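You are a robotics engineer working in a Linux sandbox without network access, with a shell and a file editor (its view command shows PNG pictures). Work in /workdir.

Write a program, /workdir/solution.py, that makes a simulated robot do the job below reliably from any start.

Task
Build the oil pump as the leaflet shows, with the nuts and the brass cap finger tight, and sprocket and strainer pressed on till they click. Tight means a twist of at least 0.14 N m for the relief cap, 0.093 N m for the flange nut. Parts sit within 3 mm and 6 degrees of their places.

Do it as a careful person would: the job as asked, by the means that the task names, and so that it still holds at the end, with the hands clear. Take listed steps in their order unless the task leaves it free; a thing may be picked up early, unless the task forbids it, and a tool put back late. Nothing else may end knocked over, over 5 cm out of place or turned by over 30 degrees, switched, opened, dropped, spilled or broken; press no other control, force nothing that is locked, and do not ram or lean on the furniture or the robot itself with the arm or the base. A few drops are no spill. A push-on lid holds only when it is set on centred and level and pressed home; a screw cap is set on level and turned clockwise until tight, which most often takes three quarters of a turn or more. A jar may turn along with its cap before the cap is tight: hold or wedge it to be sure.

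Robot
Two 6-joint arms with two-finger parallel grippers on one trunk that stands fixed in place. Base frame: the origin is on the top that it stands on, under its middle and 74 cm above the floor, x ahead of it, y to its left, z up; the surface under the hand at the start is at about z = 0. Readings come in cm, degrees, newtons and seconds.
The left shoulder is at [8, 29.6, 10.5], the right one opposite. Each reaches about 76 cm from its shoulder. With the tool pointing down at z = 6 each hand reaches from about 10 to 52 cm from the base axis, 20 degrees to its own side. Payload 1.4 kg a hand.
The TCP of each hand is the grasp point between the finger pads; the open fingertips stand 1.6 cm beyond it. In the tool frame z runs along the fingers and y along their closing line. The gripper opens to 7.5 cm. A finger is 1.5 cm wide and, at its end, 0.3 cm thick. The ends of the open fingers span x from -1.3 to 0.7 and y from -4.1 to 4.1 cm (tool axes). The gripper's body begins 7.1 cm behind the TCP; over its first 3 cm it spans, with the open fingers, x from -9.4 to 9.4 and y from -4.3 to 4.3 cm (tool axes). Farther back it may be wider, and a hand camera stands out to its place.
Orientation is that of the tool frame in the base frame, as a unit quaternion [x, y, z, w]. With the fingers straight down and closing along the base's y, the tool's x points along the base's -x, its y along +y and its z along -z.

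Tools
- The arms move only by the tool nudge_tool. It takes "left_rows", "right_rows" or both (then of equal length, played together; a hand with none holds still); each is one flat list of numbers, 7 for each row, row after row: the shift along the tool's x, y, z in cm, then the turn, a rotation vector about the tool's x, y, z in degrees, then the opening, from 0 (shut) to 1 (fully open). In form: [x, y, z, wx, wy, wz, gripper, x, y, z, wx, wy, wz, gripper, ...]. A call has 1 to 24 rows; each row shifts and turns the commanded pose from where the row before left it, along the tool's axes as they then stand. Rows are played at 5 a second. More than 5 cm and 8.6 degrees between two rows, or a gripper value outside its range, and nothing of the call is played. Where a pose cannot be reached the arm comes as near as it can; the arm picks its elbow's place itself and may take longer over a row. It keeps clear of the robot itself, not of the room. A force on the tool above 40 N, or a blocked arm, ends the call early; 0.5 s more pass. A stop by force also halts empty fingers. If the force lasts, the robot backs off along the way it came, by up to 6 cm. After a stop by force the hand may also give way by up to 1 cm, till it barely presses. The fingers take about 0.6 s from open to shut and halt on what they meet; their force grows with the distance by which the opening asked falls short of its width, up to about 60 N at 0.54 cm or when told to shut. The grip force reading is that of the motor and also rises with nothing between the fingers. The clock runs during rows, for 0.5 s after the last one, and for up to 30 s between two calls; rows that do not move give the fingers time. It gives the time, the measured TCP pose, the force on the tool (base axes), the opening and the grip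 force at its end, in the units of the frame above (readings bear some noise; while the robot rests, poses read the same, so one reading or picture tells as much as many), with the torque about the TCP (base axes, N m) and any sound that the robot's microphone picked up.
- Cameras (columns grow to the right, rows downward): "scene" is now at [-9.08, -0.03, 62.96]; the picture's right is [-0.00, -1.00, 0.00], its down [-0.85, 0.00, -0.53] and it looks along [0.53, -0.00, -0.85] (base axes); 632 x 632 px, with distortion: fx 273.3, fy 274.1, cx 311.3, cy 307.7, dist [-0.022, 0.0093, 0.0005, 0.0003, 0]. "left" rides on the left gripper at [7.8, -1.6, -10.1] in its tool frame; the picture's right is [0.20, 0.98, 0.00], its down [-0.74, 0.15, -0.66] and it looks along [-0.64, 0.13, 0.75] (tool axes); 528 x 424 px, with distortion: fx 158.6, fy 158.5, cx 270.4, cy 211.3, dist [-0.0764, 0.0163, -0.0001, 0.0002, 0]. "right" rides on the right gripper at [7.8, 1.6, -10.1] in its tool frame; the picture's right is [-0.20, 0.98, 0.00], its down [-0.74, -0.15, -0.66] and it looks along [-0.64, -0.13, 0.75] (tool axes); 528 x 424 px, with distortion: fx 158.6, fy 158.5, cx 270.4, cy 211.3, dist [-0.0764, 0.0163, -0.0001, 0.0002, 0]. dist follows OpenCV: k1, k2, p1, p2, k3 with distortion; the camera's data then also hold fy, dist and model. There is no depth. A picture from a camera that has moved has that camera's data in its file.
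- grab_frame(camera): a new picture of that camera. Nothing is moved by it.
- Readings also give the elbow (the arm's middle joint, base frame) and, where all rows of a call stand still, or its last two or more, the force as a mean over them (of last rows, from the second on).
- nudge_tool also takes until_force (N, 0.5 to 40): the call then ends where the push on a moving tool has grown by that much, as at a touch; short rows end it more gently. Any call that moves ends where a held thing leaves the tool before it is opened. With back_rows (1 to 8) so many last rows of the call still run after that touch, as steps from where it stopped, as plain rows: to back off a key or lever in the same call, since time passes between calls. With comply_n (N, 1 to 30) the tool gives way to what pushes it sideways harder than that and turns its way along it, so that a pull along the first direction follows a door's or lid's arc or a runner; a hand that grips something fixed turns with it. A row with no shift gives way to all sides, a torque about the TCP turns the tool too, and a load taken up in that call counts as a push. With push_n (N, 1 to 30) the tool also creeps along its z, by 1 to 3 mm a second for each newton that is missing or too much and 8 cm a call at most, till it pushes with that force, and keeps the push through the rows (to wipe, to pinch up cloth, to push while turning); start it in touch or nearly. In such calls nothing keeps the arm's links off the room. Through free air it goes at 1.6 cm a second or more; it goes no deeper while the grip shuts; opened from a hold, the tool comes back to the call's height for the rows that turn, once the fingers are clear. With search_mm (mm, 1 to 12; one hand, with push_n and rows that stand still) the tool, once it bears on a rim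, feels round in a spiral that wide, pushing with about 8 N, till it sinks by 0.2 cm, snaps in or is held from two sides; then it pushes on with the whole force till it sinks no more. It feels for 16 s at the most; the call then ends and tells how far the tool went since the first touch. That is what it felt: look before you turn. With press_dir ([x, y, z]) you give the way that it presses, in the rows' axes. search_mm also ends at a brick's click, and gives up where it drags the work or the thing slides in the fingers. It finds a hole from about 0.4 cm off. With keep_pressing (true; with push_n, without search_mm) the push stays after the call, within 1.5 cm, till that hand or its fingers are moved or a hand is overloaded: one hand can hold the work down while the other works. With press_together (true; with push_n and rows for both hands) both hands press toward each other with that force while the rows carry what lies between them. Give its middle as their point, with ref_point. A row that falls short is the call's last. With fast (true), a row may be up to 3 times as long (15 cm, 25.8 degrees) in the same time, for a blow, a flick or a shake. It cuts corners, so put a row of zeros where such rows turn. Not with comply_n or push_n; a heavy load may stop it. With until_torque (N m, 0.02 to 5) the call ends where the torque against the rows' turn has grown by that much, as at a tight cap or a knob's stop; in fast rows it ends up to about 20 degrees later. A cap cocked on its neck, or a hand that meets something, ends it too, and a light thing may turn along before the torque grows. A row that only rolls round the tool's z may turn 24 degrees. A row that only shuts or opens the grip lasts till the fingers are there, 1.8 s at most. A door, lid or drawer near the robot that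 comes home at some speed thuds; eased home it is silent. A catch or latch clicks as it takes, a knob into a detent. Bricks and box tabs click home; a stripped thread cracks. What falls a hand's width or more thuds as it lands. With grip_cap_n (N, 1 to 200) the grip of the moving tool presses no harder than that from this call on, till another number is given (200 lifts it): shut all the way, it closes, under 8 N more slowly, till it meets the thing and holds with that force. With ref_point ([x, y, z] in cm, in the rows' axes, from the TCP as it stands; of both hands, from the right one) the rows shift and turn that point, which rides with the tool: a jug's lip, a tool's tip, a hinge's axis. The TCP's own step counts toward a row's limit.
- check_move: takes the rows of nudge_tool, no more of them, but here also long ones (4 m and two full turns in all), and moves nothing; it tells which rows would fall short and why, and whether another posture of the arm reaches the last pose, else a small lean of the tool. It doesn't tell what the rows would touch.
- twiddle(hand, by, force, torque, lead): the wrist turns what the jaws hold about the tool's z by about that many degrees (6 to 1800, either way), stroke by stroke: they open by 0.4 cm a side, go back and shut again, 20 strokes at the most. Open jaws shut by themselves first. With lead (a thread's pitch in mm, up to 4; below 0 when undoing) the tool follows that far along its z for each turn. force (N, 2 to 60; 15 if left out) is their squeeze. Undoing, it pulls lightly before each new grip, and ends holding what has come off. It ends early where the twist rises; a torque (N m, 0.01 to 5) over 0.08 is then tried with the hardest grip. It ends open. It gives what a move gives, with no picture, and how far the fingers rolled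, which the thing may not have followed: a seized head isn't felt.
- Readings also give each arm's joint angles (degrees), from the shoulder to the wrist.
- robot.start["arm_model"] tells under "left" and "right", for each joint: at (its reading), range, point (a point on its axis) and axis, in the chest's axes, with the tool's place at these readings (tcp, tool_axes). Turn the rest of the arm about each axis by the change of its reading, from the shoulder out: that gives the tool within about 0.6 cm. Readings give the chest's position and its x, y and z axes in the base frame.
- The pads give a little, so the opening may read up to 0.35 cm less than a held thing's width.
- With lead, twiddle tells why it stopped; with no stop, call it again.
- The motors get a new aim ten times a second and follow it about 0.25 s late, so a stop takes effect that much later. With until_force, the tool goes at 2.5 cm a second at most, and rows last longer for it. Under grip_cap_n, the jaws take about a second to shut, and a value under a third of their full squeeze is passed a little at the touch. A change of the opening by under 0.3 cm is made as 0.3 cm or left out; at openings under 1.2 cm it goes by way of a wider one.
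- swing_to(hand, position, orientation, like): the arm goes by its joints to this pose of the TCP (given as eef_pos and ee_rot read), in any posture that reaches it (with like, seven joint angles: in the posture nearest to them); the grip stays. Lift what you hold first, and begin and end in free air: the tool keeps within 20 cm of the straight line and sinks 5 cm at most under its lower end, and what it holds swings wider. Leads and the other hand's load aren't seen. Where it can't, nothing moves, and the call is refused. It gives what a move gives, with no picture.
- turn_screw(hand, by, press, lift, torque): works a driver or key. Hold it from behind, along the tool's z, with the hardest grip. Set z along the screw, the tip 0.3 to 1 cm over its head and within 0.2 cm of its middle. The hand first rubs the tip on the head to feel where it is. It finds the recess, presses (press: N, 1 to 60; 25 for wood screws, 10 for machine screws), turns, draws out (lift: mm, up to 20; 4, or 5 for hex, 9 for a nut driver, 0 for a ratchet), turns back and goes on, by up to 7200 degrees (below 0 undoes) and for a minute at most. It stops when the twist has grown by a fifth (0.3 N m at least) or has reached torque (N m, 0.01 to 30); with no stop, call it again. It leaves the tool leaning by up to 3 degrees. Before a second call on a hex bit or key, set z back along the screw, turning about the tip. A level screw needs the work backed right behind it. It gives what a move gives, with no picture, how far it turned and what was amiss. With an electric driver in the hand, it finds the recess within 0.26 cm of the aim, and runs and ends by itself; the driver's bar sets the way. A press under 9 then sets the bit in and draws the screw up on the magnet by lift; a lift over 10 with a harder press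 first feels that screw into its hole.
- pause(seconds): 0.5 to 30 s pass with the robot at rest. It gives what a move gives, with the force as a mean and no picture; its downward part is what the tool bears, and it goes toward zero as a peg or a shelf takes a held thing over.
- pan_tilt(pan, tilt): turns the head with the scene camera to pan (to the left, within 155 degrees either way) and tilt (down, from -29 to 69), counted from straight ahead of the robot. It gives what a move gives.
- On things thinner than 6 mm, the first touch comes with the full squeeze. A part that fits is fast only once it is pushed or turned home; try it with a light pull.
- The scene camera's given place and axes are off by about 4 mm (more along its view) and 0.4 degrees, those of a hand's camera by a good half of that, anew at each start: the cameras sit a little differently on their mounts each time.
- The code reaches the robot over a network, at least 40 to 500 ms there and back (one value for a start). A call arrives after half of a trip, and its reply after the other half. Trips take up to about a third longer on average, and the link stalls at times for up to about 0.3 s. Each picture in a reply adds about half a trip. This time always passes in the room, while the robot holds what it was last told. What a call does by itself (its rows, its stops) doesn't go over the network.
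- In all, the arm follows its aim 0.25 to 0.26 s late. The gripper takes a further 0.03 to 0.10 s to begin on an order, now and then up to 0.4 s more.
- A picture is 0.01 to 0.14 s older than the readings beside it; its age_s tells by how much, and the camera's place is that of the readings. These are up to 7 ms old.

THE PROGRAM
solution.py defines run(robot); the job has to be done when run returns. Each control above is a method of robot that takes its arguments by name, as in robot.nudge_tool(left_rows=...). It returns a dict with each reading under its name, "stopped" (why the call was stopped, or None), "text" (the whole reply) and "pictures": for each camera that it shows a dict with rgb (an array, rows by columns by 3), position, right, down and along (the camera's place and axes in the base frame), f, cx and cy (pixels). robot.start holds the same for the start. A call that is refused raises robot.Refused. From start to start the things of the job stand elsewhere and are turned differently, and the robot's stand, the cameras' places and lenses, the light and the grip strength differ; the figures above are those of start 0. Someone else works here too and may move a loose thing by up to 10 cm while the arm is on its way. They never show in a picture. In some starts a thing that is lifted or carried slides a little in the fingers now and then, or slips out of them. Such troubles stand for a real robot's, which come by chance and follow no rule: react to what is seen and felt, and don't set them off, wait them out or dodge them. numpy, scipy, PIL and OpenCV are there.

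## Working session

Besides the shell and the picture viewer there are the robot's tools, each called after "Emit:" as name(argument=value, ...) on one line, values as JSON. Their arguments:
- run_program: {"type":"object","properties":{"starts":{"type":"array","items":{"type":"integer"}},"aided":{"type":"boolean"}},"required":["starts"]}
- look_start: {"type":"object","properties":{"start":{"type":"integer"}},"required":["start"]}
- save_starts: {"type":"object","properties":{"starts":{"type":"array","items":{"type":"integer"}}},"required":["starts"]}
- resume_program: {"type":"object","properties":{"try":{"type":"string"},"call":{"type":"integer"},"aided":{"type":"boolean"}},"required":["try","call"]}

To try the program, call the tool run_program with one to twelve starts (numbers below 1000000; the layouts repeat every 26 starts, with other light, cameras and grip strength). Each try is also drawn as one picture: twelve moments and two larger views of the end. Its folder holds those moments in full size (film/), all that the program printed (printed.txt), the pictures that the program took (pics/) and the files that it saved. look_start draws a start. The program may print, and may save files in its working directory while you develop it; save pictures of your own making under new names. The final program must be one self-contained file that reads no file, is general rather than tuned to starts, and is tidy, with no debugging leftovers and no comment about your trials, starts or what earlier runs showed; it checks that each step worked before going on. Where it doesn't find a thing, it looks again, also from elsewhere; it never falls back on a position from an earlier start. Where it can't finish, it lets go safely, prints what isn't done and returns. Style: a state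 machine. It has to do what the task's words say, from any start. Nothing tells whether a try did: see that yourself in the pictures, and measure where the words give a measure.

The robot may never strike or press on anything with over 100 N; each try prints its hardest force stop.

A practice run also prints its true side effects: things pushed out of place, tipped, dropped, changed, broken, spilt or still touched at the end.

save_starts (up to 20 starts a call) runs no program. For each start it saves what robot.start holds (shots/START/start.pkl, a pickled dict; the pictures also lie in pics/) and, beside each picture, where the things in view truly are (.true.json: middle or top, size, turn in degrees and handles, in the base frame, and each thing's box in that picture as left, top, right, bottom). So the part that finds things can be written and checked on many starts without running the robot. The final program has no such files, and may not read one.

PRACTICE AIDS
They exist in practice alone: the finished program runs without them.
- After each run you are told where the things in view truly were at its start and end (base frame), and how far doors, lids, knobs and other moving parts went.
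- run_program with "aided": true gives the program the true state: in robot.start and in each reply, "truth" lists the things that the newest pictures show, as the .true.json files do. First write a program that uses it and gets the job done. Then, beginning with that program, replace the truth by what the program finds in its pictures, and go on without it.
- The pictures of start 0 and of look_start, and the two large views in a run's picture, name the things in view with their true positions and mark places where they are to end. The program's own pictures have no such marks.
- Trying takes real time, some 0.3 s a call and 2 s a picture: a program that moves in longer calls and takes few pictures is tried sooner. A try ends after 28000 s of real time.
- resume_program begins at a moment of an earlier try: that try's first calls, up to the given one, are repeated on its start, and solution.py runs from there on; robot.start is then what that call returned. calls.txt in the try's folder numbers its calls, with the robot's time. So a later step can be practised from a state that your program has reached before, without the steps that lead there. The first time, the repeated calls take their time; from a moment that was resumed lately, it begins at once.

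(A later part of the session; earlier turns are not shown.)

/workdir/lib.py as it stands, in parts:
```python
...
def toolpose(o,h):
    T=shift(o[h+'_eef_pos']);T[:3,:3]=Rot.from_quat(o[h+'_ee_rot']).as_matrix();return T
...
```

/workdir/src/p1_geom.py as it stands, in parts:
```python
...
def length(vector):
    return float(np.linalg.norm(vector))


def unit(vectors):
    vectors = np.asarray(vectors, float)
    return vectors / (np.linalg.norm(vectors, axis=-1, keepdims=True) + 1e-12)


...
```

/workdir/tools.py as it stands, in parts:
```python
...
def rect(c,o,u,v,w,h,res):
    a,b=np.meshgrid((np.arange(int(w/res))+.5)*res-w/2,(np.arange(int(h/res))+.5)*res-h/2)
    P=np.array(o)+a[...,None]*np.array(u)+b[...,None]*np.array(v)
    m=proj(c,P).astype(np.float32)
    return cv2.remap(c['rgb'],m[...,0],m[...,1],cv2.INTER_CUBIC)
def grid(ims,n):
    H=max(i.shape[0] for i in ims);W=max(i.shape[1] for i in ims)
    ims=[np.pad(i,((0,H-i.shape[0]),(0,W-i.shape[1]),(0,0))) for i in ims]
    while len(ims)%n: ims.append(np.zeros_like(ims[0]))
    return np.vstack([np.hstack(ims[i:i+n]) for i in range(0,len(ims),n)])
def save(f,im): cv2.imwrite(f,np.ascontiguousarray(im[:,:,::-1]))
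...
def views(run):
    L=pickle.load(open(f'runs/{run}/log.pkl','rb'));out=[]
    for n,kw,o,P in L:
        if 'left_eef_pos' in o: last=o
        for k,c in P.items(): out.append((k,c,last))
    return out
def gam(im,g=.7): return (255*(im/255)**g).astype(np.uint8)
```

View /workdir/start0/pics/000_scene.png

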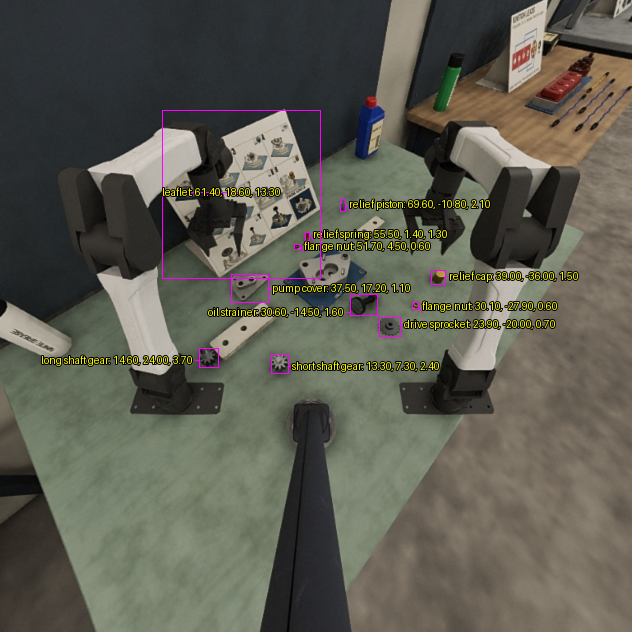

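Emit:
run_program(starts=[12,13,14,15,16,17,18,19,20,21,22,23], aided=true)

```text
start 12: the program ran to its end; ended at 28 s after 24 calls; force stops 0; side effects: none; picture: runs/009_start12/film.png
truly, at the start (base frame, cm): long shaft gear middle [22.7, 36.6, 3.7], turned 77.0 degrees; short shaft gear middle [40.7, 18.1, 2.4], turned -125.0 degrees; pump cover middle [21.0, 19.6, 1.1], turned 51.0 degrees; relief piston middle [29.6, -4.9, 2.1], turned -158.0 degrees; relief spring middle [34.0, -37.9, 1.3], turned -53.0 degrees; flange nut middle [51.5, 0.8, 0.6], turned -133.0 degrees; flange nut middle [15.3, 1.6, 0.6], turned -58.0 degrees; flange nut middle [23.6, -14.2, 0.6], turned 127.0 degrees; relief cap middle [44.6, -34.5, 1.5], turned 13.0 degrees; drive sprocket middle [51.7, 25.8, 0.7], turned -80.0 degrees; oil strainer middle [21.4, -1.3, 1.6], turned -111.0 degrees; leaflet middle [68.4, -1.5, 13.3], turned -91.0 degrees; engine oil bottle middle [73.0, -55.0, 10.2], turned -89.0 degrees
truly, at the end (base frame, cm): long shaft gear middle [22.7, 36.6, 3.7], turned 77.0 degrees; short shaft gear middle [40.7, 18.1, 2.4], turned -125.0 degrees; pump cover middle [21.0, 19.6, 1.1], turned 51.0 degrees; relief piston middle [29.6, -4.9, 2.1], turned -158.0 degrees; relief spring middle [34.0, -37.9, 1.3], turned -53.0 degrees; flange nut middle [51.5, 0.8, 0.6], turned -133.0 degrees; flange nut middle [15.3, 1.6, 0.6], turned -58.0 degrees; flange nut middle [23.6, -14.2, 0.6], turned 127.0 degrees; relief cap middle [44.6, -34.5, 1.5], turned 13.0 degrees; drive sprocket middle [51.7, 25.8, 0.7], turned -80.0 degrees; oil strainer middle [21.4, -1.3, 1.6], turned -111.0 degrees

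start 13: the program ran to its end; ended at 27 s after 24 calls; force stops 0; side effects: none; picture: runs/009_start13/film.png
truly, at the start (base frame, cm): long shaft gear middle [24.5, 80.4, 3.7], turned 78.0 degrees; pump cover middle [10.9, 49.8, 1.1], turned 39.0 degrees; relief piston middle [4.7, 16.4, 2.1], turned 151.0 degrees; relief spring middle [16.2, 13.7, 1.3], turned 177.0 degrees; flange nut middle [17.9, 29.1, 0.6], turned 14.0 degrees; flange nut middle [26.2, 14.2, 0.6], turned 108.0 degrees; flange nut middle [24.9, 6.0, 0.6], turned 101.0 degrees; relief cap middle [20.1, 0.5, 1.5], turned -42.0 degrees; drive sprocket middle [21.9, 69.6, 0.7], turned -104.0 degrees; oil strainer middle [9.2, 64.2, 1.6], turned 35.0 degrees; leaflet middle [49.8, 50.4, 13.3], turned -77.0 degrees; engine oil bottle middle [63.0, -20.0, 10.2], turned -89.0 degrees
truly, at the end (base frame, cm): long shaft gear middle [24.5, 80.4, 3.7], turned 78.0 degrees; short shaft gear middle [14.6, 38.5, 2.4], turned 128.0 degrees; pump cover middle [10.9, 49.8, 1.1], turned 39.0 degrees; relief piston middle [4.7, 16.4, 2.1], turned 151.0 degrees; relief spring middle [16.2, 13.7, 1.3], turned 177.0 degrees; flange nut middle [17.9, 29.1, 0.6], turned 14.0 degrees; flange nut middle [26.2, 14.2, 0.6], turned 108.0 degrees; flange nut middle [24.9, 6.0, 0.6], turned 101.0 degrees; relief cap middle [20.1, 0.5, 1.5], turned -42.0 degrees; drive sprocket middle [21.9, 69.6, 0.7], turned -104.0 degrees; oil strainer middle [9.2, 64.2, 1.6], turned 35.0 degrees

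start 14: the program ran to its end; ended at 25 s after 24 calls; force stops 0; side effects: none; picture: runs/009_start14/film.png
truly, at the start (base frame, cm): long shaft gear middle [26.2, 78.3, 3.7], turned 175.0 degrees; short shaft gear middle [44.8, 32.8, 2.4], turned 126.0 degrees; pump cover middle [18.3, 50.3, 1.1], turned 134.0 degrees; relief piston middle [43.4, 21.7, 2.1], turned -14.0 degrees; relief spring middle [34.0, 12.7, 1.3], turned -164.0 degrees; flange nut middle [31.8, 3.8, 0.6], turned 57.0 degrees; flange nut middle [54.0, 2.5, 0.6], turned 4.0 degrees; flange nut middle [46.3, -3.3, 0.6], turned 30.0 degrees; relief cap middle [26.2, 18.4, 1.5], turned 18.0 degrees; drive sprocket middle [44.3, 62.8, 0.7], turned -106.0 degrees; oil strainer middle [14.3, 21.4, 1.6], turned 174.0 degrees; leaflet middle [63.4, 30.0, 13.3], turned -83.0 degrees; engine oil bottle middle [68.0, -25.0, 10.2], turned -89.0 degrees
truly, at the end (base frame, cm): long shaft gear middle [26.2, 78.3, 3.7], turned 175.0 degrees; short shaft gear middle [44.8, 32.8, 2.4], turned 126.0 degrees; pump cover middle [18.3, 50.3, 1.1], turned 134.0 degrees; relief piston middle [43.4, 21.7, 2.1], turned -14.0 degrees; relief spring middle [34.0, 12.7, 1.3], turned -164.0 degrees; flange nut middle [31.8, 3.8, 0.6], turned 57.0 degrees; flange nut middle [54.0, 2.5, 0.6], turned 4.0 degrees; flange nut middle [46.3, -3.3, 0.6], turned 30.0 degrees; relief cap middle [26.2, 18.4, 1.5], turned 18.0 degrees; drive sprocket middle [44.3, 62.8, 0.7], turned -106.0 degrees; oil strainer middle [14.3, 21.4, 1.6], turned 174.0 degrees

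start 15: the program ran to its end; ended at 33 s after 24 calls; force stops 0; side effects: none; picture: runs/009_start15/film.png
truly, at the start (base frame, cm): long shaft gear middle [20.8, 78.0, 3.7], turned -57.0 degrees; short shaft gear middle [53.3, 53.4, 2.4], turned -136.0 degrees; pump cover middle [23.1, 44.0, 1.1], turned 77.0 degrees; relief piston middle [23.1, 15.7, 2.1], turned -15.0 degrees; relief spring middle [49.7, 15.7, 1.3], turned 106.0 degrees; flange nut middle [51.1, 11.0, 0.6], turned -179.0 degrees; flange nut middle [55.0, 26.8, 0.6], turned 9.0 degrees; flange nut middle [42.7, 19.5, 0.6], turned -46.0 degrees; relief cap middle [29.8, 5.1, 1.5], turned 158.0 degrees; drive sprocket middle [35.8, 50.4, 0.7], turned 76.0 degrees; oil strainer middle [8.9, 55.5, 1.6], turned 179.0 degrees; engine oil bottle middle [73.0, -25.0, 10.2], turned -89.0 degrees
truly, at the end (base frame, cm): short shaft gear middle [53.3, 53.4, 2.4], turned -136.0 degrees; pump cover middle [23.1, 44.0, 1.1], turned 77.0 degrees; relief piston middle [23.1, 15.7, 2.1], turned -15.0 degrees; relief spring middle [49.7, 15.7, 1.3], turned 106.0 degrees; flange nut middle [51.1, 11.0, 0.6], turned -179.0 degrees; flange nut middle [55.0, 26.8, 0.6], turned 9.0 degrees; flange nut middle [42.7, 19.5, 0.6], turned -46.0 degrees; relief cap middle [29.8, 5.1, 1.5], turned 158.0 degrees; drive sprocket middle [35.8, 50.4, 0.7], turned 76.0 degrees; oil strainer middle [8.9, 55.5, 1.6], turned 179.0 degrees

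start 16: the program ran to its end; ended at 25 s after 24 calls; force stops 0; side effects: none; picture: runs/009_start16/film.png
truly, at the start (base frame, cm): long shaft gear middle [52.9, 31.4, 3.7], turned -152.0 degrees; short shaft gear middle [20.6, 20.3, 2.4], turned -13.0 degrees; pump cover middle [19.3, -5.3, 1.1], turned -146.0 degrees; relief piston middle [51.3, 0.0, 2.1], turned 177.0 degrees; relief spring middle [43.2, -19.4, 1.3], turned -116.0 degrees; flange nut middle [56.2, -38.9, 0.6], turned -115.0 degrees; flange nut middle [28.5, -20.9, 0.6], turned 90.0 degrees; flange nut middle [29.3, -16.2, 0.6], turned -84.0 degrees; relief cap middle [50.9, -24.4, 1.5], turned 52.0 degrees; drive sprocket middle [35.6, 30.8, 0.7], turned -178.0 degrees; oil strainer middle [55.4, 15.7, 1.6], turned -142.0 degrees; leaflet middle [68.6, -6.4, 13.3], turned -89.0 degrees; white grease can middle [73.0, 57.0, 9.7], turned -89.0 degrees; white grease can cap middle [73.0, 57.0, 18.7], turned -89.0 degrees
truly, at the end (base frame, cm): long shaft gear middle [52.9, 31.4, 3.7], turned -152.0 degrees; short shaft gear middle [20.6, 20.3, 2.4], turned -13.0 degrees; pump cover middle [19.3, -5.3, 1.1], turned -146.0 degrees; relief piston middle [51.3, 0.0, 2.1], turned 177.0 degrees; relief spring middle [43.2, -19.4, 1.3], turned -116.0 degrees; flange nut middle [56.2, -38.9, 0.6], turned -115.0 degrees; flange nut middle [28.5, -20.9, 0.6], turned 90.0 degrees; flange nut middle [29.3, -16.2, 0.6], turned -84.0 degrees; relief cap middle [50.9, -24.4, 1.5], turned 52.0 degrees; drive sprocket middle [35.6, 30.8, 0.7], turned -178.0 degrees; oil strainer middle [55.4, 15.7, 1.6], turned -142.0 degrees

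start 17: the program ran to its end; ended at 29 s after 24 calls; force stops 0; side effects: none; picture: runs/009_start17/film.png
truly, at the start (base frame, cm): long shaft gear middle [49.7, 7.5, 3.7], turned 45.0 degrees; short shaft gear middle [59.2, 37.6, 2.4], turned -110.0 degrees; pump cover middle [18.8, 8.9, 1.1], turned 125.0 degrees; relief piston middle [52.5, -35.9, 2.1], turned -74.0 degrees; relief spring middle [27.5, -11.3, 1.3], turned 155.0 degrees; flange nut middle [22.0, -4.8, 0.6], turned 52.0 degrees; flange nut middle [32.3, -10.3, 0.6], turned 176.0 degrees; flange nut middle [52.2, -15.9, 0.6], turned -15.0 degrees; relief cap middle [36.9, -29.6, 1.5], turned 107.0 degrees; drive sprocket middle [33.0, 30.2, 0.7], turned 140.0 degrees; oil strainer middle [48.2, 33.3, 1.6], turned 149.0 degrees; leaflet middle [68.7, 0.4, 13.3], turned -91.0 degrees; engine oil bottle middle [73.0, -55.0, 10.2], turned -89.0 degrees
truly, at the end (base frame, cm): long shaft gear middle [49.7, 7.5, 3.7], turned 45.0 degrees; short shaft gear middle [59.2, 37.6, 2.4], turned -110.0 degrees; pump cover middle [18.8, 8.9, 1.1], turned 125.0 degrees; relief piston middle [52.5, -35.9, 2.1], turned -74.0 degrees; relief spring middle [27.5, -11.3, 1.3], turned 155.0 degrees; flange nut middle [22.0, -4.8, 0.6], turned 52.0 degrees; flange nut middle [32.3, -10.3, 0.6], turned 176.0 degrees; flange nut middle [52.2, -15.9, 0.6], turned -15.0 degrees; relief cap middle [36.9, -29.6, 1.5], turned 107.0 degrees; drive sprocket middle [33.0, 30.2, 0.7], turned 140.0 degrees; oil strainer middle [48.2, 33.3, 1.6], turned 149.0 degrees

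start 18: the program ran to its end; ended at 26 s after 24 calls; force stops 0; side effects: none; picture: runs/009_start18/film.png
truly, at the start (base frame, cm): long shaft gear middle [32.1, 63.0, 3.7], turned 164.0 degrees; short shaft gear middle [35.6, 59.6, 1.8], turned -88.0 degrees; pump cover middle [52.7, 58.5, 1.1], turned -83.0 degrees; relief piston middle [17.4, 28.0, 2.1], turned 150.0 degrees; relief spring middle [29.6, 19.3, 1.3], turned -113.0 degrees; flange nut middle [24.5, 7.2, 0.6], turned -141.0 degrees; flange nut middle [21.1, 12.8, 0.6], turned -111.0 degrees; flange nut middle [40.9, 18.6, 0.6], turned -56.0 degrees; relief cap middle [49.9, 12.4, 1.5], turned -140.0 degrees; drive sprocket middle [21.8, 75.2, 0.7], turned 137.0 degrees; oil strainer middle [25.9, 39.3, 1.6], turned 149.0 degrees; engine oil bottle middle [73.0, -20.0, 10.2], turned -89.0 degrees; leaflet middle [70.8, 47.6, 13.3], turned -91.0 degrees
truly, at the end (base frame, cm): long shaft gear middle [32.1, 63.0, 3.7], turned 164.0 degrees; short shaft gear middle [35.6, 59.6, 1.8], turned -88.0 degrees; pump cover middle [52.7, 58.5, 1.1], turned -83.0 degrees; relief piston middle [17.4, 28.0, 2.1], turned 150.0 degrees; relief spring middle [29.6, 19.3, 1.3], turned -113.0 degrees; flange nut middle [24.5, 7.2, 0.6], turned -141.0 degrees; flange nut middle [21.1, 12.8, 0.6], turned -111.0 degrees; flange nut middle [40.9, 18.6, 0.6], turned -56.0 degrees; relief cap middle [49.9, 12.4, 1.5], turned -140.0 degrees; drive sprocket middle [21.8, 75.2, 0.7], turned 137.0 degrees; oil strainer middle [25.9, 39.3, 1.6], turned 149.0 degrees

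start 19: the program ran to its end; ended at 25 s after 24 calls; force stops 0; side effects: none; picture: runs/009_start19/film.png
truly, at the start (base frame, cm): long shaft gear middle [36.2, 71.1, 3.7], turned 72.0 degrees; short shaft gear middle [34.5, 65.3, 2.4], turned -180.0 degrees; pump cover middle [22.7, 41.5, 1.1], turned -71.0 degrees; relief piston middle [47.7, 14.6, 2.1], turned 126.0 degrees; relief spring middle [37.5, 17.4, 1.3], turned 105.0 degrees; flange nut middle [41.0, 22.6, 0.6], turned 147.0 degrees; flange nut middle [33.7, 18.8, 0.6], turned -124.0 degrees; flange nut middle [21.2, 20.7, 0.6], turned -33.0 degrees; relief cap middle [36.8, 3.2, 1.5], turned -163.0 degrees; drive sprocket middle [59.2, 73.4, 0.7], turned 172.0 degrees; oil strainer middle [25.7, 56.2, 1.6], turned -120.0 degrees; leaflet middle [63.3, 30.4, 13.3], turned -84.0 degrees; engine oil bottle middle [73.0, -20.0, 10.2], turned -89.0 degrees
truly, at the end (base frame, cm): long shaft gear middle [36.2, 71.1, 3.7], turned 72.0 degrees; short shaft gear middle [34.5, 65.3, 2.4], turned -180.0 degrees; pump cover middle [22.7, 41.5, 1.1], turned -71.0 degrees; relief piston middle [47.7, 14.6, 2.1], turned 126.0 degrees; relief spring middle [37.5, 17.4, 1.3], turned 105.0 degrees; flange nut middle [41.0, 22.6, 0.6], turned 147.0 degrees; flange nut middle [33.7, 18.8, 0.6], turned -124.0 degrees; flange nut middle [21.2, 20.7, 0.6], turned -33.0 degrees; relief cap middle [36.8, 3.2, 1.5], turned -163.0 degrees; drive sprocket middle [59.2, 73.4, 0.7], turned 172.0 degrees; oil strainer middle [25.7, 56.2, 1.6], turned -120.0 degrees

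start 20: the program ran to its end; ended at 31 s after 24 calls; force stops 0; side effects: none; picture: runs/009_start20/film.png
truly, at the start (base frame, cm): long shaft gear middle [31.7, 34.4, 3.7], turned -74.0 degrees; short shaft gear middle [24.3, 37.3, 2.4], turned 132.0 degrees; pump cover middle [19.4, 19.8, 1.1], turned -38.0 degrees; relief piston middle [36.4, 18.5, 2.1], turned -113.0 degrees; relief spring middle [45.8, -31.0, 1.3], turned 124.0 degrees; flange nut middle [21.0, -3.2, 0.6], turned -4.0 degrees; flange nut middle [23.4, -13.3, 0.6], turned 97.0 degrees; flange nut middle [37.2, -9.8, 0.6], turned -109.0 degrees; relief cap middle [50.1, -20.1, 1.5], turned -7.0 degrees; drive sprocket middle [49.3, 24.4, 0.7], turned 164.0 degrees; oil strainer middle [51.3, 11.5, 1.6], turned 60.0 degrees; leaflet middle [68.5, -1.9, 13.3], turned -96.0 degrees; engine oil bottle middle [73.0, -55.0, 10.2], turned -89.0 degrees
truly, at the end (base frame, cm): long shaft gear middle [31.7, 34.4, 3.7], turned -74.0 degrees; short shaft gear middle [24.3, 37.3, 2.4], turned 132.0 degrees; pump cover middle [19.4, 19.8, 1.1], turned -38.0 degrees; relief piston middle [36.4, 18.5, 2.1], turned -113.0 degrees; relief spring middle [45.8, -31.0, 1.3], turned 124.0 degrees; flange nut middle [21.0, -3.2, 0.6], turned -4.0 degrees; flange nut middle [23.4, -13.3, 0.6], turned 97.0 degrees; flange nut middle [37.2, -9.8, 0.6], turned -109.0 degrees; relief cap middle [50.1, -20.1, 1.5], turned -7.0 degrees; drive sprocket middle [49.3, 24.4, 0.7], turned 164.0 degrees; oil strainer middle [51.3, 11.5, 1.6], turned 60.0 degrees

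start 21: the program ran to its end; ended at 31 s after 24 calls; force stops 0; side effects: none; picture: runs/009_start21/film.png
truly, at the start (base frame, cm): long shaft gear middle [48.5, 55.5, 3.7], turned 130.0 degrees; short shaft gear middle [29.6, 76.1, 2.4], turned 109.0 degrees; pump cover middle [22.6, 49.9, 1.1], turned -147.0 degrees; relief piston middle [45.1, 6.0, 2.1], turned 69.0 degrees; relief spring middle [49.4, 35.3, 1.3], turned 179.0 degrees; flange nut middle [49.2, 16.6, 0.6], turned -105.0 degrees; flange nut middle [26.9, 5.6, 0.6], turned 74.0 degrees; flange nut middle [15.1, 10.9, 0.6], turned 77.0 degrees; relief cap middle [22.1, 1.7, 1.5], turned 153.0 degrees; drive sprocket middle [18.9, 73.9, 0.7], turned -173.0 degrees; oil strainer middle [15.3, 24.0, 1.6], turned -178.0 degrees; leaflet middle [63.8, 27.6, 13.3], turned -88.0 degrees; engine oil bottle middle [68.0, -25.0, 10.2], turned -89.0 degrees
truly, at the end (base frame, cm): long shaft gear middle [48.5, 55.5, 3.7], turned 130.0 degrees; short shaft gear middle [29.6, 76.1, 2.4], turned 109.0 degrees; pump cover middle [22.6, 49.9, 1.1], turned -147.0 degrees; relief piston middle [45.1, 6.0, 2.1], turned 69.0 degrees; relief spring middle [49.4, 35.3, 1.3], turned 179.0 degrees; flange nut middle [49.2, 16.6, 0.6], turned -105.0 degrees; flange nut middle [26.9, 5.6, 0.6], turned 74.0 degrees; flange nut middle [15.1, 10.9, 0.6], turned 77.0 degrees; relief cap middle [22.1, 1.7, 1.5], turned 153.0 degrees; drive sprocket middle [18.9, 73.9, 0.7], turned -173.0 degrees; oil strainer middle [15.3, 24.0, 1.6], turned -178.0 degrees

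start 22: the program ran to its end; ended at 26 s after 24 calls; force stops 0; side effects: none; picture: runs/009_start22/film.png
truly, at the start (base frame, cm): long shaft gear middle [59.1, 48.3, 3.7], turned -147.0 degrees; short shaft gear middle [48.7, 32.4, 2.4], turned -118.0 degrees; pump cover middle [32.7, 42.2, 1.1], turned -16.0 degrees; relief piston middle [29.5, 19.7, 2.1], turned 130.0 degrees; relief spring middle [35.1, -1.5, 1.3], turned -169.0 degrees; flange nut middle [24.1, 21.6, 0.6], turned -145.0 degrees; flange nut middle [13.5, -13.8, 0.6], turned 79.0 degrees; flange nut middle [15.1, 3.3, 0.6], turned 45.0 degrees; relief cap middle [23.1, -4.4, 1.5], turned -117.0 degrees; drive sprocket middle [52.2, 43.7, 0.7], turned -108.0 degrees; oil strainer middle [60.3, 11.9, 1.6], turned -123.0 degrees; engine oil bottle middle [23.3, -51.6, 10.2], turned -134.0 degrees; leaflet middle [63.0, -7.5, 13.3], turned -138.0 degrees
truly, at the end (base frame, cm): long shaft gear middle [59.1, 48.3, 3.7], turned -147.0 degrees; short shaft gear middle [48.7, 32.4, 2.4], turned -118.0 degrees; pump cover middle [32.7, 42.2, 1.1], turned -16.0 degrees; relief piston middle [29.5, 19.7, 2.1], turned 130.0 degrees; relief spring middle [35.1, -1.5, 1.3], turned -169.0 degrees; flange nut middle [24.1, 21.6, 0.6], turned -145.0 degrees; flange nut middle [13.5, -13.8, 0.6], turned 79.0 degrees; flange nut middle [15.1, 3.3, 0.6], turned 45.0 degrees; relief cap middle [23.1, -4.4, 1.5], turned -117.0 degrees; drive sprocket middle [52.2, 43.7, 0.7], turned -108.0 degrees; oil strainer middle [60.3, 11.9, 1.6], turned -123.0 degrees

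start 23: the program ran to its end; ended at 33 s after 24 calls; force stops 0; side effects: none; picture: runs/009_start23/film.png
truly, at the start (base frame, cm): long shaft gear middle [45.9, 21.2, 3.7], turned -156.0 degrees; short shaft gear middle [22.7, -11.3, 2.4], turned 73.0 degrees; pump cover middle [26.9, 32.1, 1.1], turned -123.0 degrees; relief piston middle [44.3, -52.6, 2.1], turned -174.0 degrees; relief spring middle [48.7, -30.1, 1.3], turned -9.0 degrees; flange nut middle [18.4, -33.6, 0.6], turned 3.0 degrees; flange nut middle [40.7, -32.3, 0.6], turned 155.0 degrees; flange nut middle [26.5, -43.0, 0.6], turned 158.0 degrees; relief cap middle [51.5, -17.3, 1.5], turned -132.0 degrees; drive sprocket middle [26.6, 2.1, 0.7], turned -176.0 degrees; oil strainer middle [23.6, -22.3, 1.6], turned 65.0 degrees; white grease can middle [73.0, 47.0, 9.7], turned -89.0 degrees; white grease can cap middle [73.0, 47.0, 18.7], turned -89.0 degrees
truly, at the end (base frame, cm): long shaft gear middle [45.9, 21.2, 3.7], turned -156.0 degrees; short shaft gear middle [22.7, -11.3, 2.4], turned 73.0 degrees; pump cover middle [26.9, 32.1, 1.1], turned -123.0 degrees; relief spring middle [48.7, -30.1, 1.3], turned -9.0 degrees; flange nut middle [18.4, -33.6, 0.6], turned 3.0 degrees; flange nut middle [40.7, -32.3, 0.6], turned 155.0 degrees; flange nut middle [26.5, -43.0, 0.6], turned 158.0 degrees; relief cap middle [51.5, -17.3, 1.5], turned -132.0 degrees; drive sprocket middle [26.6, 2.1, 0.7], turned -176.0 degrees; oil strainer middle [23.6, -22.3, 1.6], turned 65.0 degrees
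```

```bash
cd /workdir && tail -n 20 solution.py; cat /tmp/err.py
```

```text
        q0=ik(h,*s.cmd[h],m=-5);q1=ik(h,np.array(p,float),R)
        n=int(max(1,np.ceil(np.abs(q1-q0).sum()/7)))
        return s.play(h,[fk(h,q0+(q1-q0)*i/n) for i in range(1,n+1)],**kw)
    def snap(s,c): return s.call('grab_frame',camera=c)
    def save(s): pickle.dump(s.log,open('log.pkl','wb'))
    def azim(s,h,p): return math.degrees(math.atan2(p[1]+30*SG[h],p[0]-6))
def truth(o,name): return [t for t in o['truth'] if t['name']==name]
def run(robot):
    b=Bot(robot)
    for h in ('left','right'):
        az=b.q(h)[0]*SG[h]
        b.goto(h,np.array([6,-30*SG[h],13])+Rz(az)@[17,0,0],Rz(az)@Ry(5)@DOWN,say=False)
        for g in (1,.45,.16):
            b.grip[h]=g; b.goto(h,*b.cmd[h],say=False); b.snap(h)
        b.gotoj(h,*fk(h,[az*SG[h],-35,100,70,90,0]),say=False)
        b.gotoj(h,*fk(h,[0,-50,100,30,90,0]),say=False)
    pan=b.last['head pan, tilt'][0]
    for d in (-28,0,28):
        b.call('pan_tilt',pan=pan+d,tilt=54); b.snap('scene')
    b.save()
import sys; sys.path.insert(0,'/workdir'); sys.path.insert(0,'/workdir/src')
from lib import *
import explore_base as E
P,M,poses=pickle.load(open('tmp/ba.pkl','rb'))
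V=[v for v in views('006_start5')[3:] if v[0]!='scene'][:44]
B=shift(39.6,3.9,0)@turn_z(-89)
def frames(h,q):
    sg=E.SG[h];out=[]
    T=shift(6,-30*sg,10.5);out.append((T[:3,3],T[:3,2]*sg));T=T@turn_z(sg*q[0])@shift(2,0,0)
    out.append((T[:3,3],T[:3,1]));T=T@turn_y(q[1])@shift(0,0,26.4)
    out.append((T[:3,3],T[:3,1]));T=T@turn_y(q[2]-13.76)@shift(0,0,25.22)
    out.append((T[:3,3],T[:3,1]));T=T@turn_y(q[3]+13.76)@shift(0,0,7.4)
    out.append((T[:3,3],T[:3,0]*sg));T=T@turn_x(sg*(q[4]-90));out.append((T[:3,3],T[:3,2]*sg))
    return out
for h in ('right','left'):
    rows=[];Y=[];qs=[]
    for (k,c,o),Bi in zip(V,poses):
        if k!=h: continue
        Tr=toolpose(o,k);Tt=B@inverse(Bi)@Tr;q=np.array(o[k+'_joint angles'])[[0,1,3,4,5,6]];qs.append(q)
        y=np.r_[Tt[:3,3]-Tr[:3,3],turn_of(Tt@inverse(Tr))];Y.append(y);p=Tr[:3,3];R=Tr[:3,:3]
        if len(Y)<9: print(h,q,y.round(2),(R.T@y[:3]).round(2),(R.T@y[3:]).round(2))
        fr=frames(h,q)
        J=np.array([np.r_[np.radians(np.cross(a,p-pt)),a] for pt,a in fr]).T
        tool=np.block([[R,np.zeros((3,3))],[np.zeros((3,3)),R]])
        base=np.array([np.r_[e,0,0,0] for e in np.eye(3)]+[np.r_[np.radians(np.cross(e,p-B[:3,3])),e] for e in np.eye(3)]).T
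        ms=[((fr[1][0]+fr[2][0])/2,1.4,1),((fr[2][0]+fr[3][0])/2,1.0,2),((fr[3][0]+fr[4][0])/2,.5,3),(apply(Tr,[-4.4,0,-11]),.9,5)]
        tau=np.array([sum(np.dot(a,np.cross(c_-pt,[0,0,-9.8*m]))/100 for c_,m,l in ms if l>=j) for j,(pt,a) in enumerate(fr)])
        dq=np.sign(q-qs[-2]) if len(qs)>1 else np.zeros(6)
        rows.append(dict(J=J,tool=tool,toolR=tool[:,3:],base3=base[:,[0,1,5]],base=base,grav=(J*tau)[:,1:5],sgn=(J*np.sign(tau))[:,3:5],back=J*dq,gain=J*(q-q*0)/100,scale=np.r_[(Tt@M[h])[:3,3]-B[:3,3],0,0,0][:,None]/100))
    Y=np.array(Y);W=np.tile([1,1,1,.3,.3,.3],len(Y))
    for names in (['base3','toolR'],['base','tool'],['base3','J'],['base3','J','tool'],['base3','J','tool','grav'],['base3','J','tool','grav','scale'],['base','J','tool','grav','sgn','scale'],['base','J','tool','grav','back','scale'],['base','J','tool','grav','gain','scale']):
        A=np.vstack([np.hstack([r[n] for n in names]) for r in rows]);Aw=A*W[:,None];x=np.linalg.solve(Aw.T@Aw+1e-3*np.eye(A.shape[1]),Aw.T@(Y.ravel()*W))
        print(names,(Y.ravel()-A@x).reshape(-1,6).std(0).round(3));i=0
        if len(names)>3 or len(names)==2:
          for n in names: m=rows[0][n].shape[1];print('    ',n,x[i:i+m].round(2),end='');i+=m
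          print()
```

Emit:
run_program(starts=[24,25], aided=true)

```text
start 24: the program ran to its end; ended at 30 s after 24 calls; force stops 0; side effects: none; picture: runs/010_start24/film.png
truly, at the start (base frame, cm): long shaft gear middle [11.5, 16.6, 3.7], turned 174.0 degrees; short shaft gear middle [42.2, 0.4, 2.4], turned -40.0 degrees; pump cover middle [20.1, -2.6, 1.1], turned 92.0 degrees; relief piston middle [66.9, -18.6, 2.1], turned 13.0 degrees; relief spring middle [31.1, -29.3, 1.3], turned -72.0 degrees; flange nut middle [65.0, -32.8, 0.6], turned 27.0 degrees; flange nut middle [43.9, -30.3, 0.6], turned 55.0 degrees; flange nut middle [67.0, -39.6, 0.6], turned 55.0 degrees; relief cap middle [53.6, -23.1, 1.5], turned -150.0 degrees; drive sprocket middle [29.8, -13.8, 0.7], turned 116.0 degrees; oil strainer middle [45.0, 17.7, 1.6], turned 18.0 degrees; white grease can middle [25.5, 56.6, 9.7], turned -44.0 degrees; white grease can cap middle [25.5, 56.6, 18.7], turned -44.0 degrees; leaflet middle [71.5, -0.7, 13.3], turned -38.0 degrees
truly, at the end (base frame, cm): long shaft gear middle [11.5, 16.6, 3.7], turned 174.0 degrees; short shaft gear middle [42.2, 0.4, 2.4], turned -40.0 degrees; pump cover middle [20.1, -2.6, 1.1], turned 92.0 degrees; relief piston middle [66.9, -18.6, 2.1], turned 13.0 degrees; relief spring middle [31.1, -29.3, 1.3], turned -72.0 degrees; flange nut middle [65.0, -32.8, 0.6], turned 27.0 degrees; flange nut middle [43.9, -30.3, 0.6], turned 55.0 degrees; flange nut middle [67.0, -39.6, 0.6], turned 55.0 degrees; relief cap middle [53.6, -23.1, 1.5], turned -150.0 degrees; drive sprocket middle [29.8, -13.8, 0.7], turned 116.0 degrees; oil strainer middle [45.0, 17.7, 1.6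], turned 18.0 degrees; white grease can cap middle [25.5, 56.6, 18.7], turned -44.0 degrees

start 25: the program ran to its end; ended at 26 s after 24 calls; force stops 0; side effects: none; picture: runs/010_start25/film.png
truly, at the start (base frame, cm): long shaft gear middle [45.0, 26.0, 3.7], turned -137.0 degrees; short shaft gear middle [55.2, 33.6, 2.4], turned 79.0 degrees; pump cover middle [72.5, 7.7, 1.1], turned -176.0 degrees; relief piston middle [20.8, 10.0, 2.1], turned 172.0 degrees; relief spring middle [24.6, -8.6, 1.3], turned 19.0 degrees; flange nut middle [0.9, -13.4, 0.6], turned -166.0 degrees; flange nut middle [39.9, -12.0, 0.6], turned 18.0 degrees; flange nut middle [43.6, -9.0, 0.6], turned -27.0 degrees; relief cap middle [30.1, 13.7, 1.5], turned -53.0 degrees; drive sprocket middle [62.2, 38.8, 0.7], turned -133.0 degrees; oil strainer middle [45.7, -3.0, 2.1], turned 145.0 degrees; leaflet middle [52.4, -20.6, 13.3], turned -133.0 degrees; engine oil bottle middle [19.8, -62.2, 10.2], turned -134.0 degrees
truly, at the end (base frame, cm): long shaft gear middle [45.0, 26.0, 3.7], turned -137.0 degrees; short shaft gear middle [55.2, 33.6, 2.4], turned 79.0 degrees; pump cover middle [72.5, 7.7, 1.1], turned -176.0 degrees; relief piston middle [20.8, 10.0, 2.1], turned 172.0 degrees; relief spring middle [24.6, -8.6, 1.3], turned 19.0 degrees; flange nut middle [0.9, -13.4, 0.6], turned -166.0 degrees; flange nut middle [39.9, -12.0, 0.6], turned 18.0 degrees; flange nut middle [43.6, -9.0, 0.6], turned -27.0 degrees; relief cap middle [30.1, 13.7, 1.5], turned -53.0 degrees; drive sprocket middle [62.2, 38.8, 0.7], turned -133.0 degrees; oil strainer middle [45.7, -3.0, 2.1], turned 145.0 degrees
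```

```bash
cd /workdir && cp solution.py src/x_survey.py && mkdir -p dev && cp /tmp/ba.py /tmp/err.py /tmp/fing.py dev/ && cat > /tmp/a.py <<'E'
import sys; sys.path.insert(0,'/workdir')
from lib import *
V=views('005_start5')
L=pickle.load(open('runs/005_start5/log.pkl','rb'))
tr=L[0][2]['truth']
for t in tr: print(t)
for i,(k,c,o) in enumerate(V):
    if k=='scene': continue
    T=toolpose(o,k); 
    d=[(np.linalg.norm(np.array(t['centre'])-T[:3,3]).round(1),t['name']) for t in tr]
    print(i,k,T[:3,3].round(1),T[:3,2].round(2),o[k+'_grip_width'],min(d))
E
python3 /tmp/a.py
```

```text
{'name': 'long shaft gear', 'centre': [24.0, 29.6, 3.7], 'size': [3.8, 3.6, 7.4], 'yaw': -173.0, 'tilt': 0, 'foot_top_z': [0.0, 7.4]}
{'name': 'short shaft gear', 'centre': [34.3, 22.9, 2.4], 'size': [3.8, 3.6, 4.8], 'yaw': -34.0, 'tilt': 0, 'foot_top_z': [0.0, 4.8]}
{'name': 'pump cover', 'centre': [17.2, -3.8, 1.1], 'size': [10.5, 9.2, 2.2], 'yaw': -3.0, 'tilt': 0, 'foot_top_z': [0.0, 2.2]}
{'name': 'relief piston', 'centre': [38.8, -9.6, 2.1], 'size': [1.4, 1.4, 4.2], 'yaw': 21.0, 'tilt': 0, 'foot_top_z': [0.0, 4.2]}
{'name': 'relief spring', 'centre': [31.5, -39.0, 1.3], 'size': [1.2, 1.2, 2.6], 'yaw': 174.0, 'tilt': 0, 'foot_top_z': [0.0, 2.6]}
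{'name': 'flange nut', 'centre': [26.3, -12.6, 0.6], 'size': [1.7, 1.7, 1.1], 'yaw': -72.0, 'tilt': 0, 'foot_top_z': [0.0, 1.1]}
{'name': 'flange nut', 'centre': [20.4, -16.5, 0.6], 'size': [1.7, 1.7, 1.1], 'yaw': -150.0, 'tilt': 0, 'foot_top_z': [0.0, 1.1]}
{'name': 'flange nut', 'centre': [20.4, -23.5, 0.6], 'size': [1.7, 1.7, 1.1], 'yaw': 163.0, 'tilt': 0, 'foot_top_z': [0.0, 1.1]}
{'name': 'relief cap', 'centre': [21.9, -29.7, 1.5], 'size': [3.0, 2.6, 2.9], 'yaw': 11.0, 'tilt': 0, 'foot_top_z': [0.0, 2.9]}
{'name': 'drive sprocket', 'centre': [32.1, 37.6, 0.7], 'size': [5.4, 5.4, 1.4], 'yaw': 127.0, 'tilt': 0, 'foot_top_z': [0.0, 1.4]}
{'name': 'oil strainer', 'centre': [49.3, 26.2, 1.6], 'size': [4.8, 4.8, 7.4], 'yaw': -147.0, 'tilt': 76, 'foot_top_z': [-2.5, 5.8]}
{'name': 'leaflet', 'centre': [70.1, 6.9, 13.3], 'size': [42.0, 19.3, 26.5], 'yaw': -87.0, 'tilt': 0, 'foot_top_z': [0.0, 26.5]}
{'name': 'engine oil bottle', 'centre': [73.0, -55.0, 10.2], 'size': [10.0, 5.6, 20.4], 'yaw': -89.0, 'tilt': 0, 'foot_top_z': [0.0, 20.4]}
1 right [ 39.7 -29.7  11.8] [-0.04  0.01 -1.  ] 7.5 (np.float64(16.3), 'relief spring')
2 left [39.8 29.6 11. ] [-0.02 -0.01 -1.  ] 7.5 (np.float64(12.2), 'short shaft gear')
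3 right [38.8  0.8 14.1] [ 0.24  0.24 -0.94] 7.5 (np.float64(15.9), 'relief piston')
4 right [38.8  0.8 14.1] [ 0.25  0.24 -0.94] 7.5 (np.float64(15.9), 'relief piston')
5 right [38.8  0.8 14.1] [ 0.25  0.24 -0.94] 7.5 (np.float64(15.9), 'relief piston')
6 right [42.2 -4.6  6. ] [-0.01  0.09 -1.  ] 7.5 (np.float64(7.2), 'relief piston')
7 right [42.2 -4.8  5.9] [ 0.29  0.29 -0.91] 7.5 (np.float64(7.0), 'relief piston')
8 right [30.3 -9.4 12. ] [ 0. -0. -1.] 7.5 (np.float64(12.5), 'flange nut')
9 right [30.6 -9.   3.8] [ 0.01  0.   -1.  ] 7.5 (np.float64(6.5), 'flange nut')
10 right [29.7 -9.7  3.6] [ 0.25  0.22 -0.94] 7.5 (np.float64(5.4), 'flange nut')
11 right [ 26.8 -29.5  11.9] [-0.  0. -1.] 7.5 (np.float64(11.5), 'relief cap')
12 right [ 27.5 -29.6   3.5] [ 0.  0. -1.] 7.5 (np.float64(5.9), 'relief cap')
13 right [ 26.4 -29.6   3.5] [ 0.34  0.01 -0.94] 7.5 (np.float64(4.9), 'relief cap')
14 right [ 36.1 -40.4  12.1] [ 0.  0. -1.] 7.5 (np.float64(11.8), 'relief spring')
15 right [ 36.6 -40.8   3.6] [ 0.    0.01 -1.  ] 7.5 (np.float64(5.9), 'relief spring')
16 right [ 35.8 -40.5   3.5] [ 0.32 -0.11 -0.94] 7.5 (np.float64(5.1), 'relief spring')
17 right [19.4  0.7 11.9] [ 0.01 -0.   -1.  ] 7.5 (np.float64(12.0), 'pump cover')
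18 right [19.6  1.2  5.7] [ 0.01 -0.   -1.  ] 7.5 (np.float64(7.2), 'pump cover')
19 right [19.   0.5  5.4] [ 0.13  0.31 -0.94] 7.5 (np.float64(6.3), 'pump cover')
20 left [38.6  4.9 14.1] [ 0.27 -0.21 -0.94] 7.5 (np.float64(18.9), 'relief piston')
21 left [42.3  4.6 10.2] [ 0.   -0.01 -1.  ] 7.5 (np.float64(16.7), 'relief piston')
22 left [38.5  4.8 13.8] [ 0.26 -0.21 -0.94] 7.5 (np.float64(18.5), 'relief piston')
23 left [39.6  1.3 10.1] [ 0.01 -0.   -1.  ] 7.5 (np.float64(13.6), 'relief piston')
24 left [38.6  5.  13.8] [ 0.27 -0.19 -0.94] 7.5 (np.float64(18.7), 'relief piston')
25 left [53.6 25.5  7.2] [ 0.35 -0.04 -0.94] 7.5 (np.float64(7.1), 'oil strainer')
26 left [39.2 21.9 11.9] [ 0.  0. -1.] 7.5 (np.float64(10.8), 'short shaft gear')
27 left [39.6 21.7  7.3] [ 0.01  0.   -1.  ] 7.5 (np.float64(7.4), 'short shaft gear')
28 left [38.7 22.   6.8] [ 0.33 -0.08 -0.94] 7.5 (np.float64(6.3), 'short shaft gear')
29 left [29.2 29.3 11.8] [ 0.01 -0.   -1.  ] 7.5 (np.float64(9.7), 'long shaft gear')
30 left [29.5 29.3  8.4] [ 0.01 -0.   -1.  ] 7.5 (np.float64(7.3), 'long shaft gear')
31 left [28.6 29.4  8.4] [ 0.33 -0.01 -0.94] 7.5 (np.float64(6.6), 'long shaft gear')
32 left [36.9 39.  12. ] [ 0. -0. -1.] 7.5 (np.float64(12.4), 'drive sprocket')
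33 left [37.6 39.2  7.3] [ 0.01 -0.   -1.  ] 7.5 (np.float64(8.7), 'drive sprocket')
34 left [36.5 38.8  7. ] [ 0.33  0.09 -0.94] 7.5 (np.float64(7.7), 'drive sprocket')
```

```bash
cd /workdir && cat > /tmp/a.py <<'E'
import sys; sys.path.insert(0,'/workdir')
from lib import *
V=views('005_start5')
L=pickle.load(open('runs/005_start5/log.pkl','rb'))
tr=L[0][2]['truth']
def crop(i,j,s,off=(0,0,0)):
    k,c,o=V[i];p=np.array(tr[j]['centre'])+off;c={k:np.array(v) if isinstance(v,list) else v for k,v in c.items()}
    d=unit(p-c['position']);u=unit(np.cross(d,UP));v=np.cross(d,u)
    return gam(rect(c,p,u,v,s,s,s/400),.6)
save('tmp/a.png',grid([crop(6,3,7),crop(7,3,7),crop(9,5,4),crop(10,5,4),crop(12,8,6),crop(13,8,6),crop(15,4,5),crop(16,4,5),crop(27,1,8),crop(28,1,8),crop(30,0,10),crop(31,0,10)],4))
save('tmp/b.png',grid([crop(17,2,14),crop(18,2,14),crop(19,2,14),crop(25,10,10),crop(32,9,8),crop(33,9,8),crop(34,9,8)],4))
E
python3 /tmp/a.py
```

```text
(no output)
```

View /workdir/tmp/a.png

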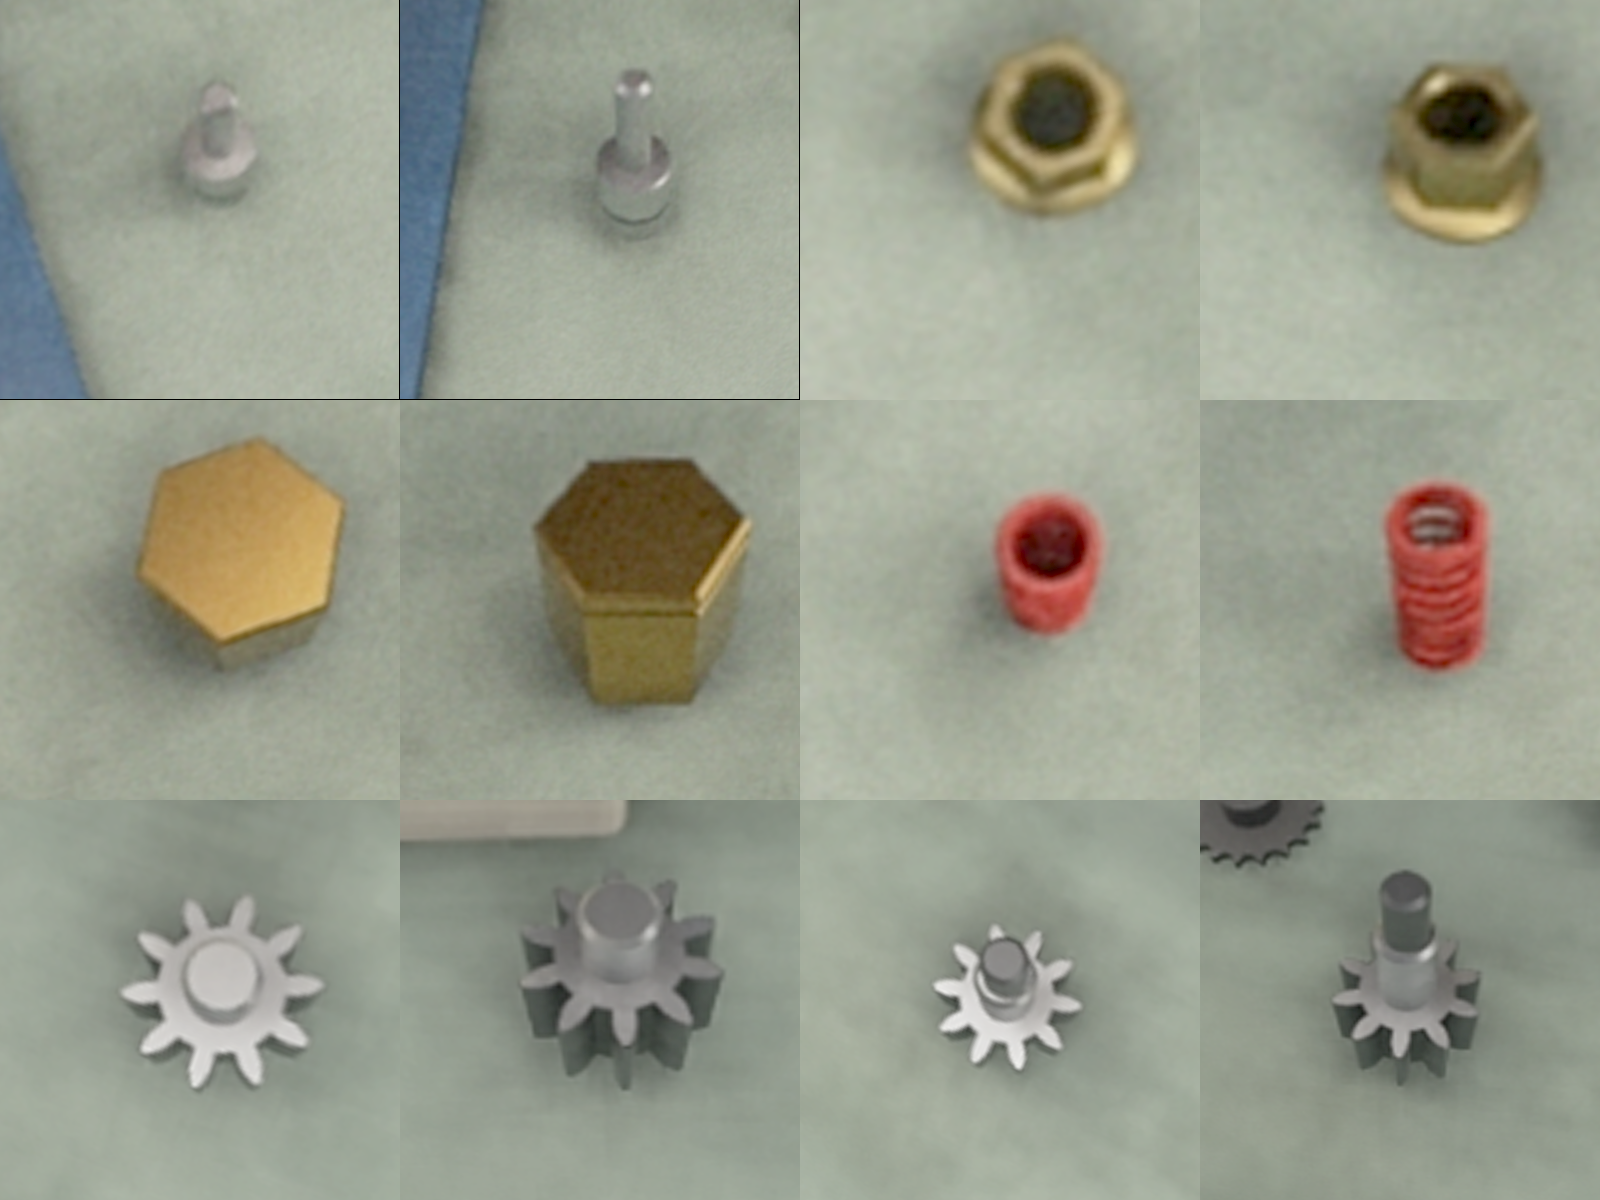

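View /workdir/tmp/b.png

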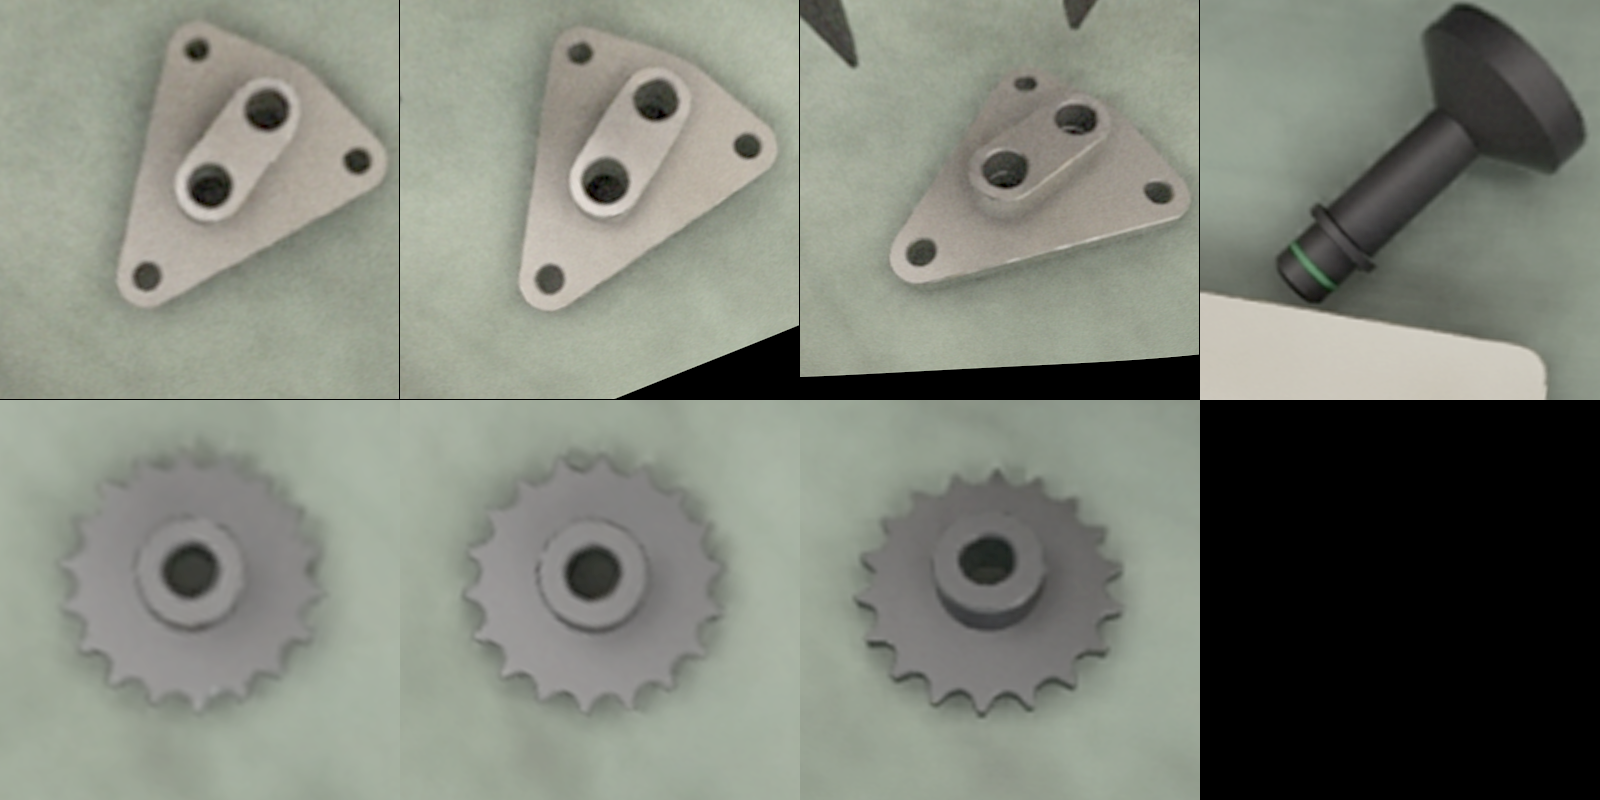

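```bash
cd /workdir && cat >> lib.py <<'E'
def survey_run(s): return ('008' if s<12 else '009' if s<24 else '010')+f'_start{s}'
def all_truth(run):
    out=[]
    for n,kw,o,P in pickle.load(open(f'runs/{run}/log.pkl','rb')):
        for t in o.get('truth',[]):
            if not any(u['name']==t['name'] and length(np.subtract(u['centre'],t['centre']))<1 for u in out): out.append(t)
    return out
E
cat > /tmp/a.py <<'E'
import sys; sys.path.insert(0,'/workdir')
from lib import *
ims=[]
for s in (0,3,13,22,24,25):
    V=views(survey_run(s));ims.append(V[10][1]['rgb'][40:480])
save('tmp/a.png',grid(ims,3))
E
python3 /tmp/a.py
```

```text
(no output)
```

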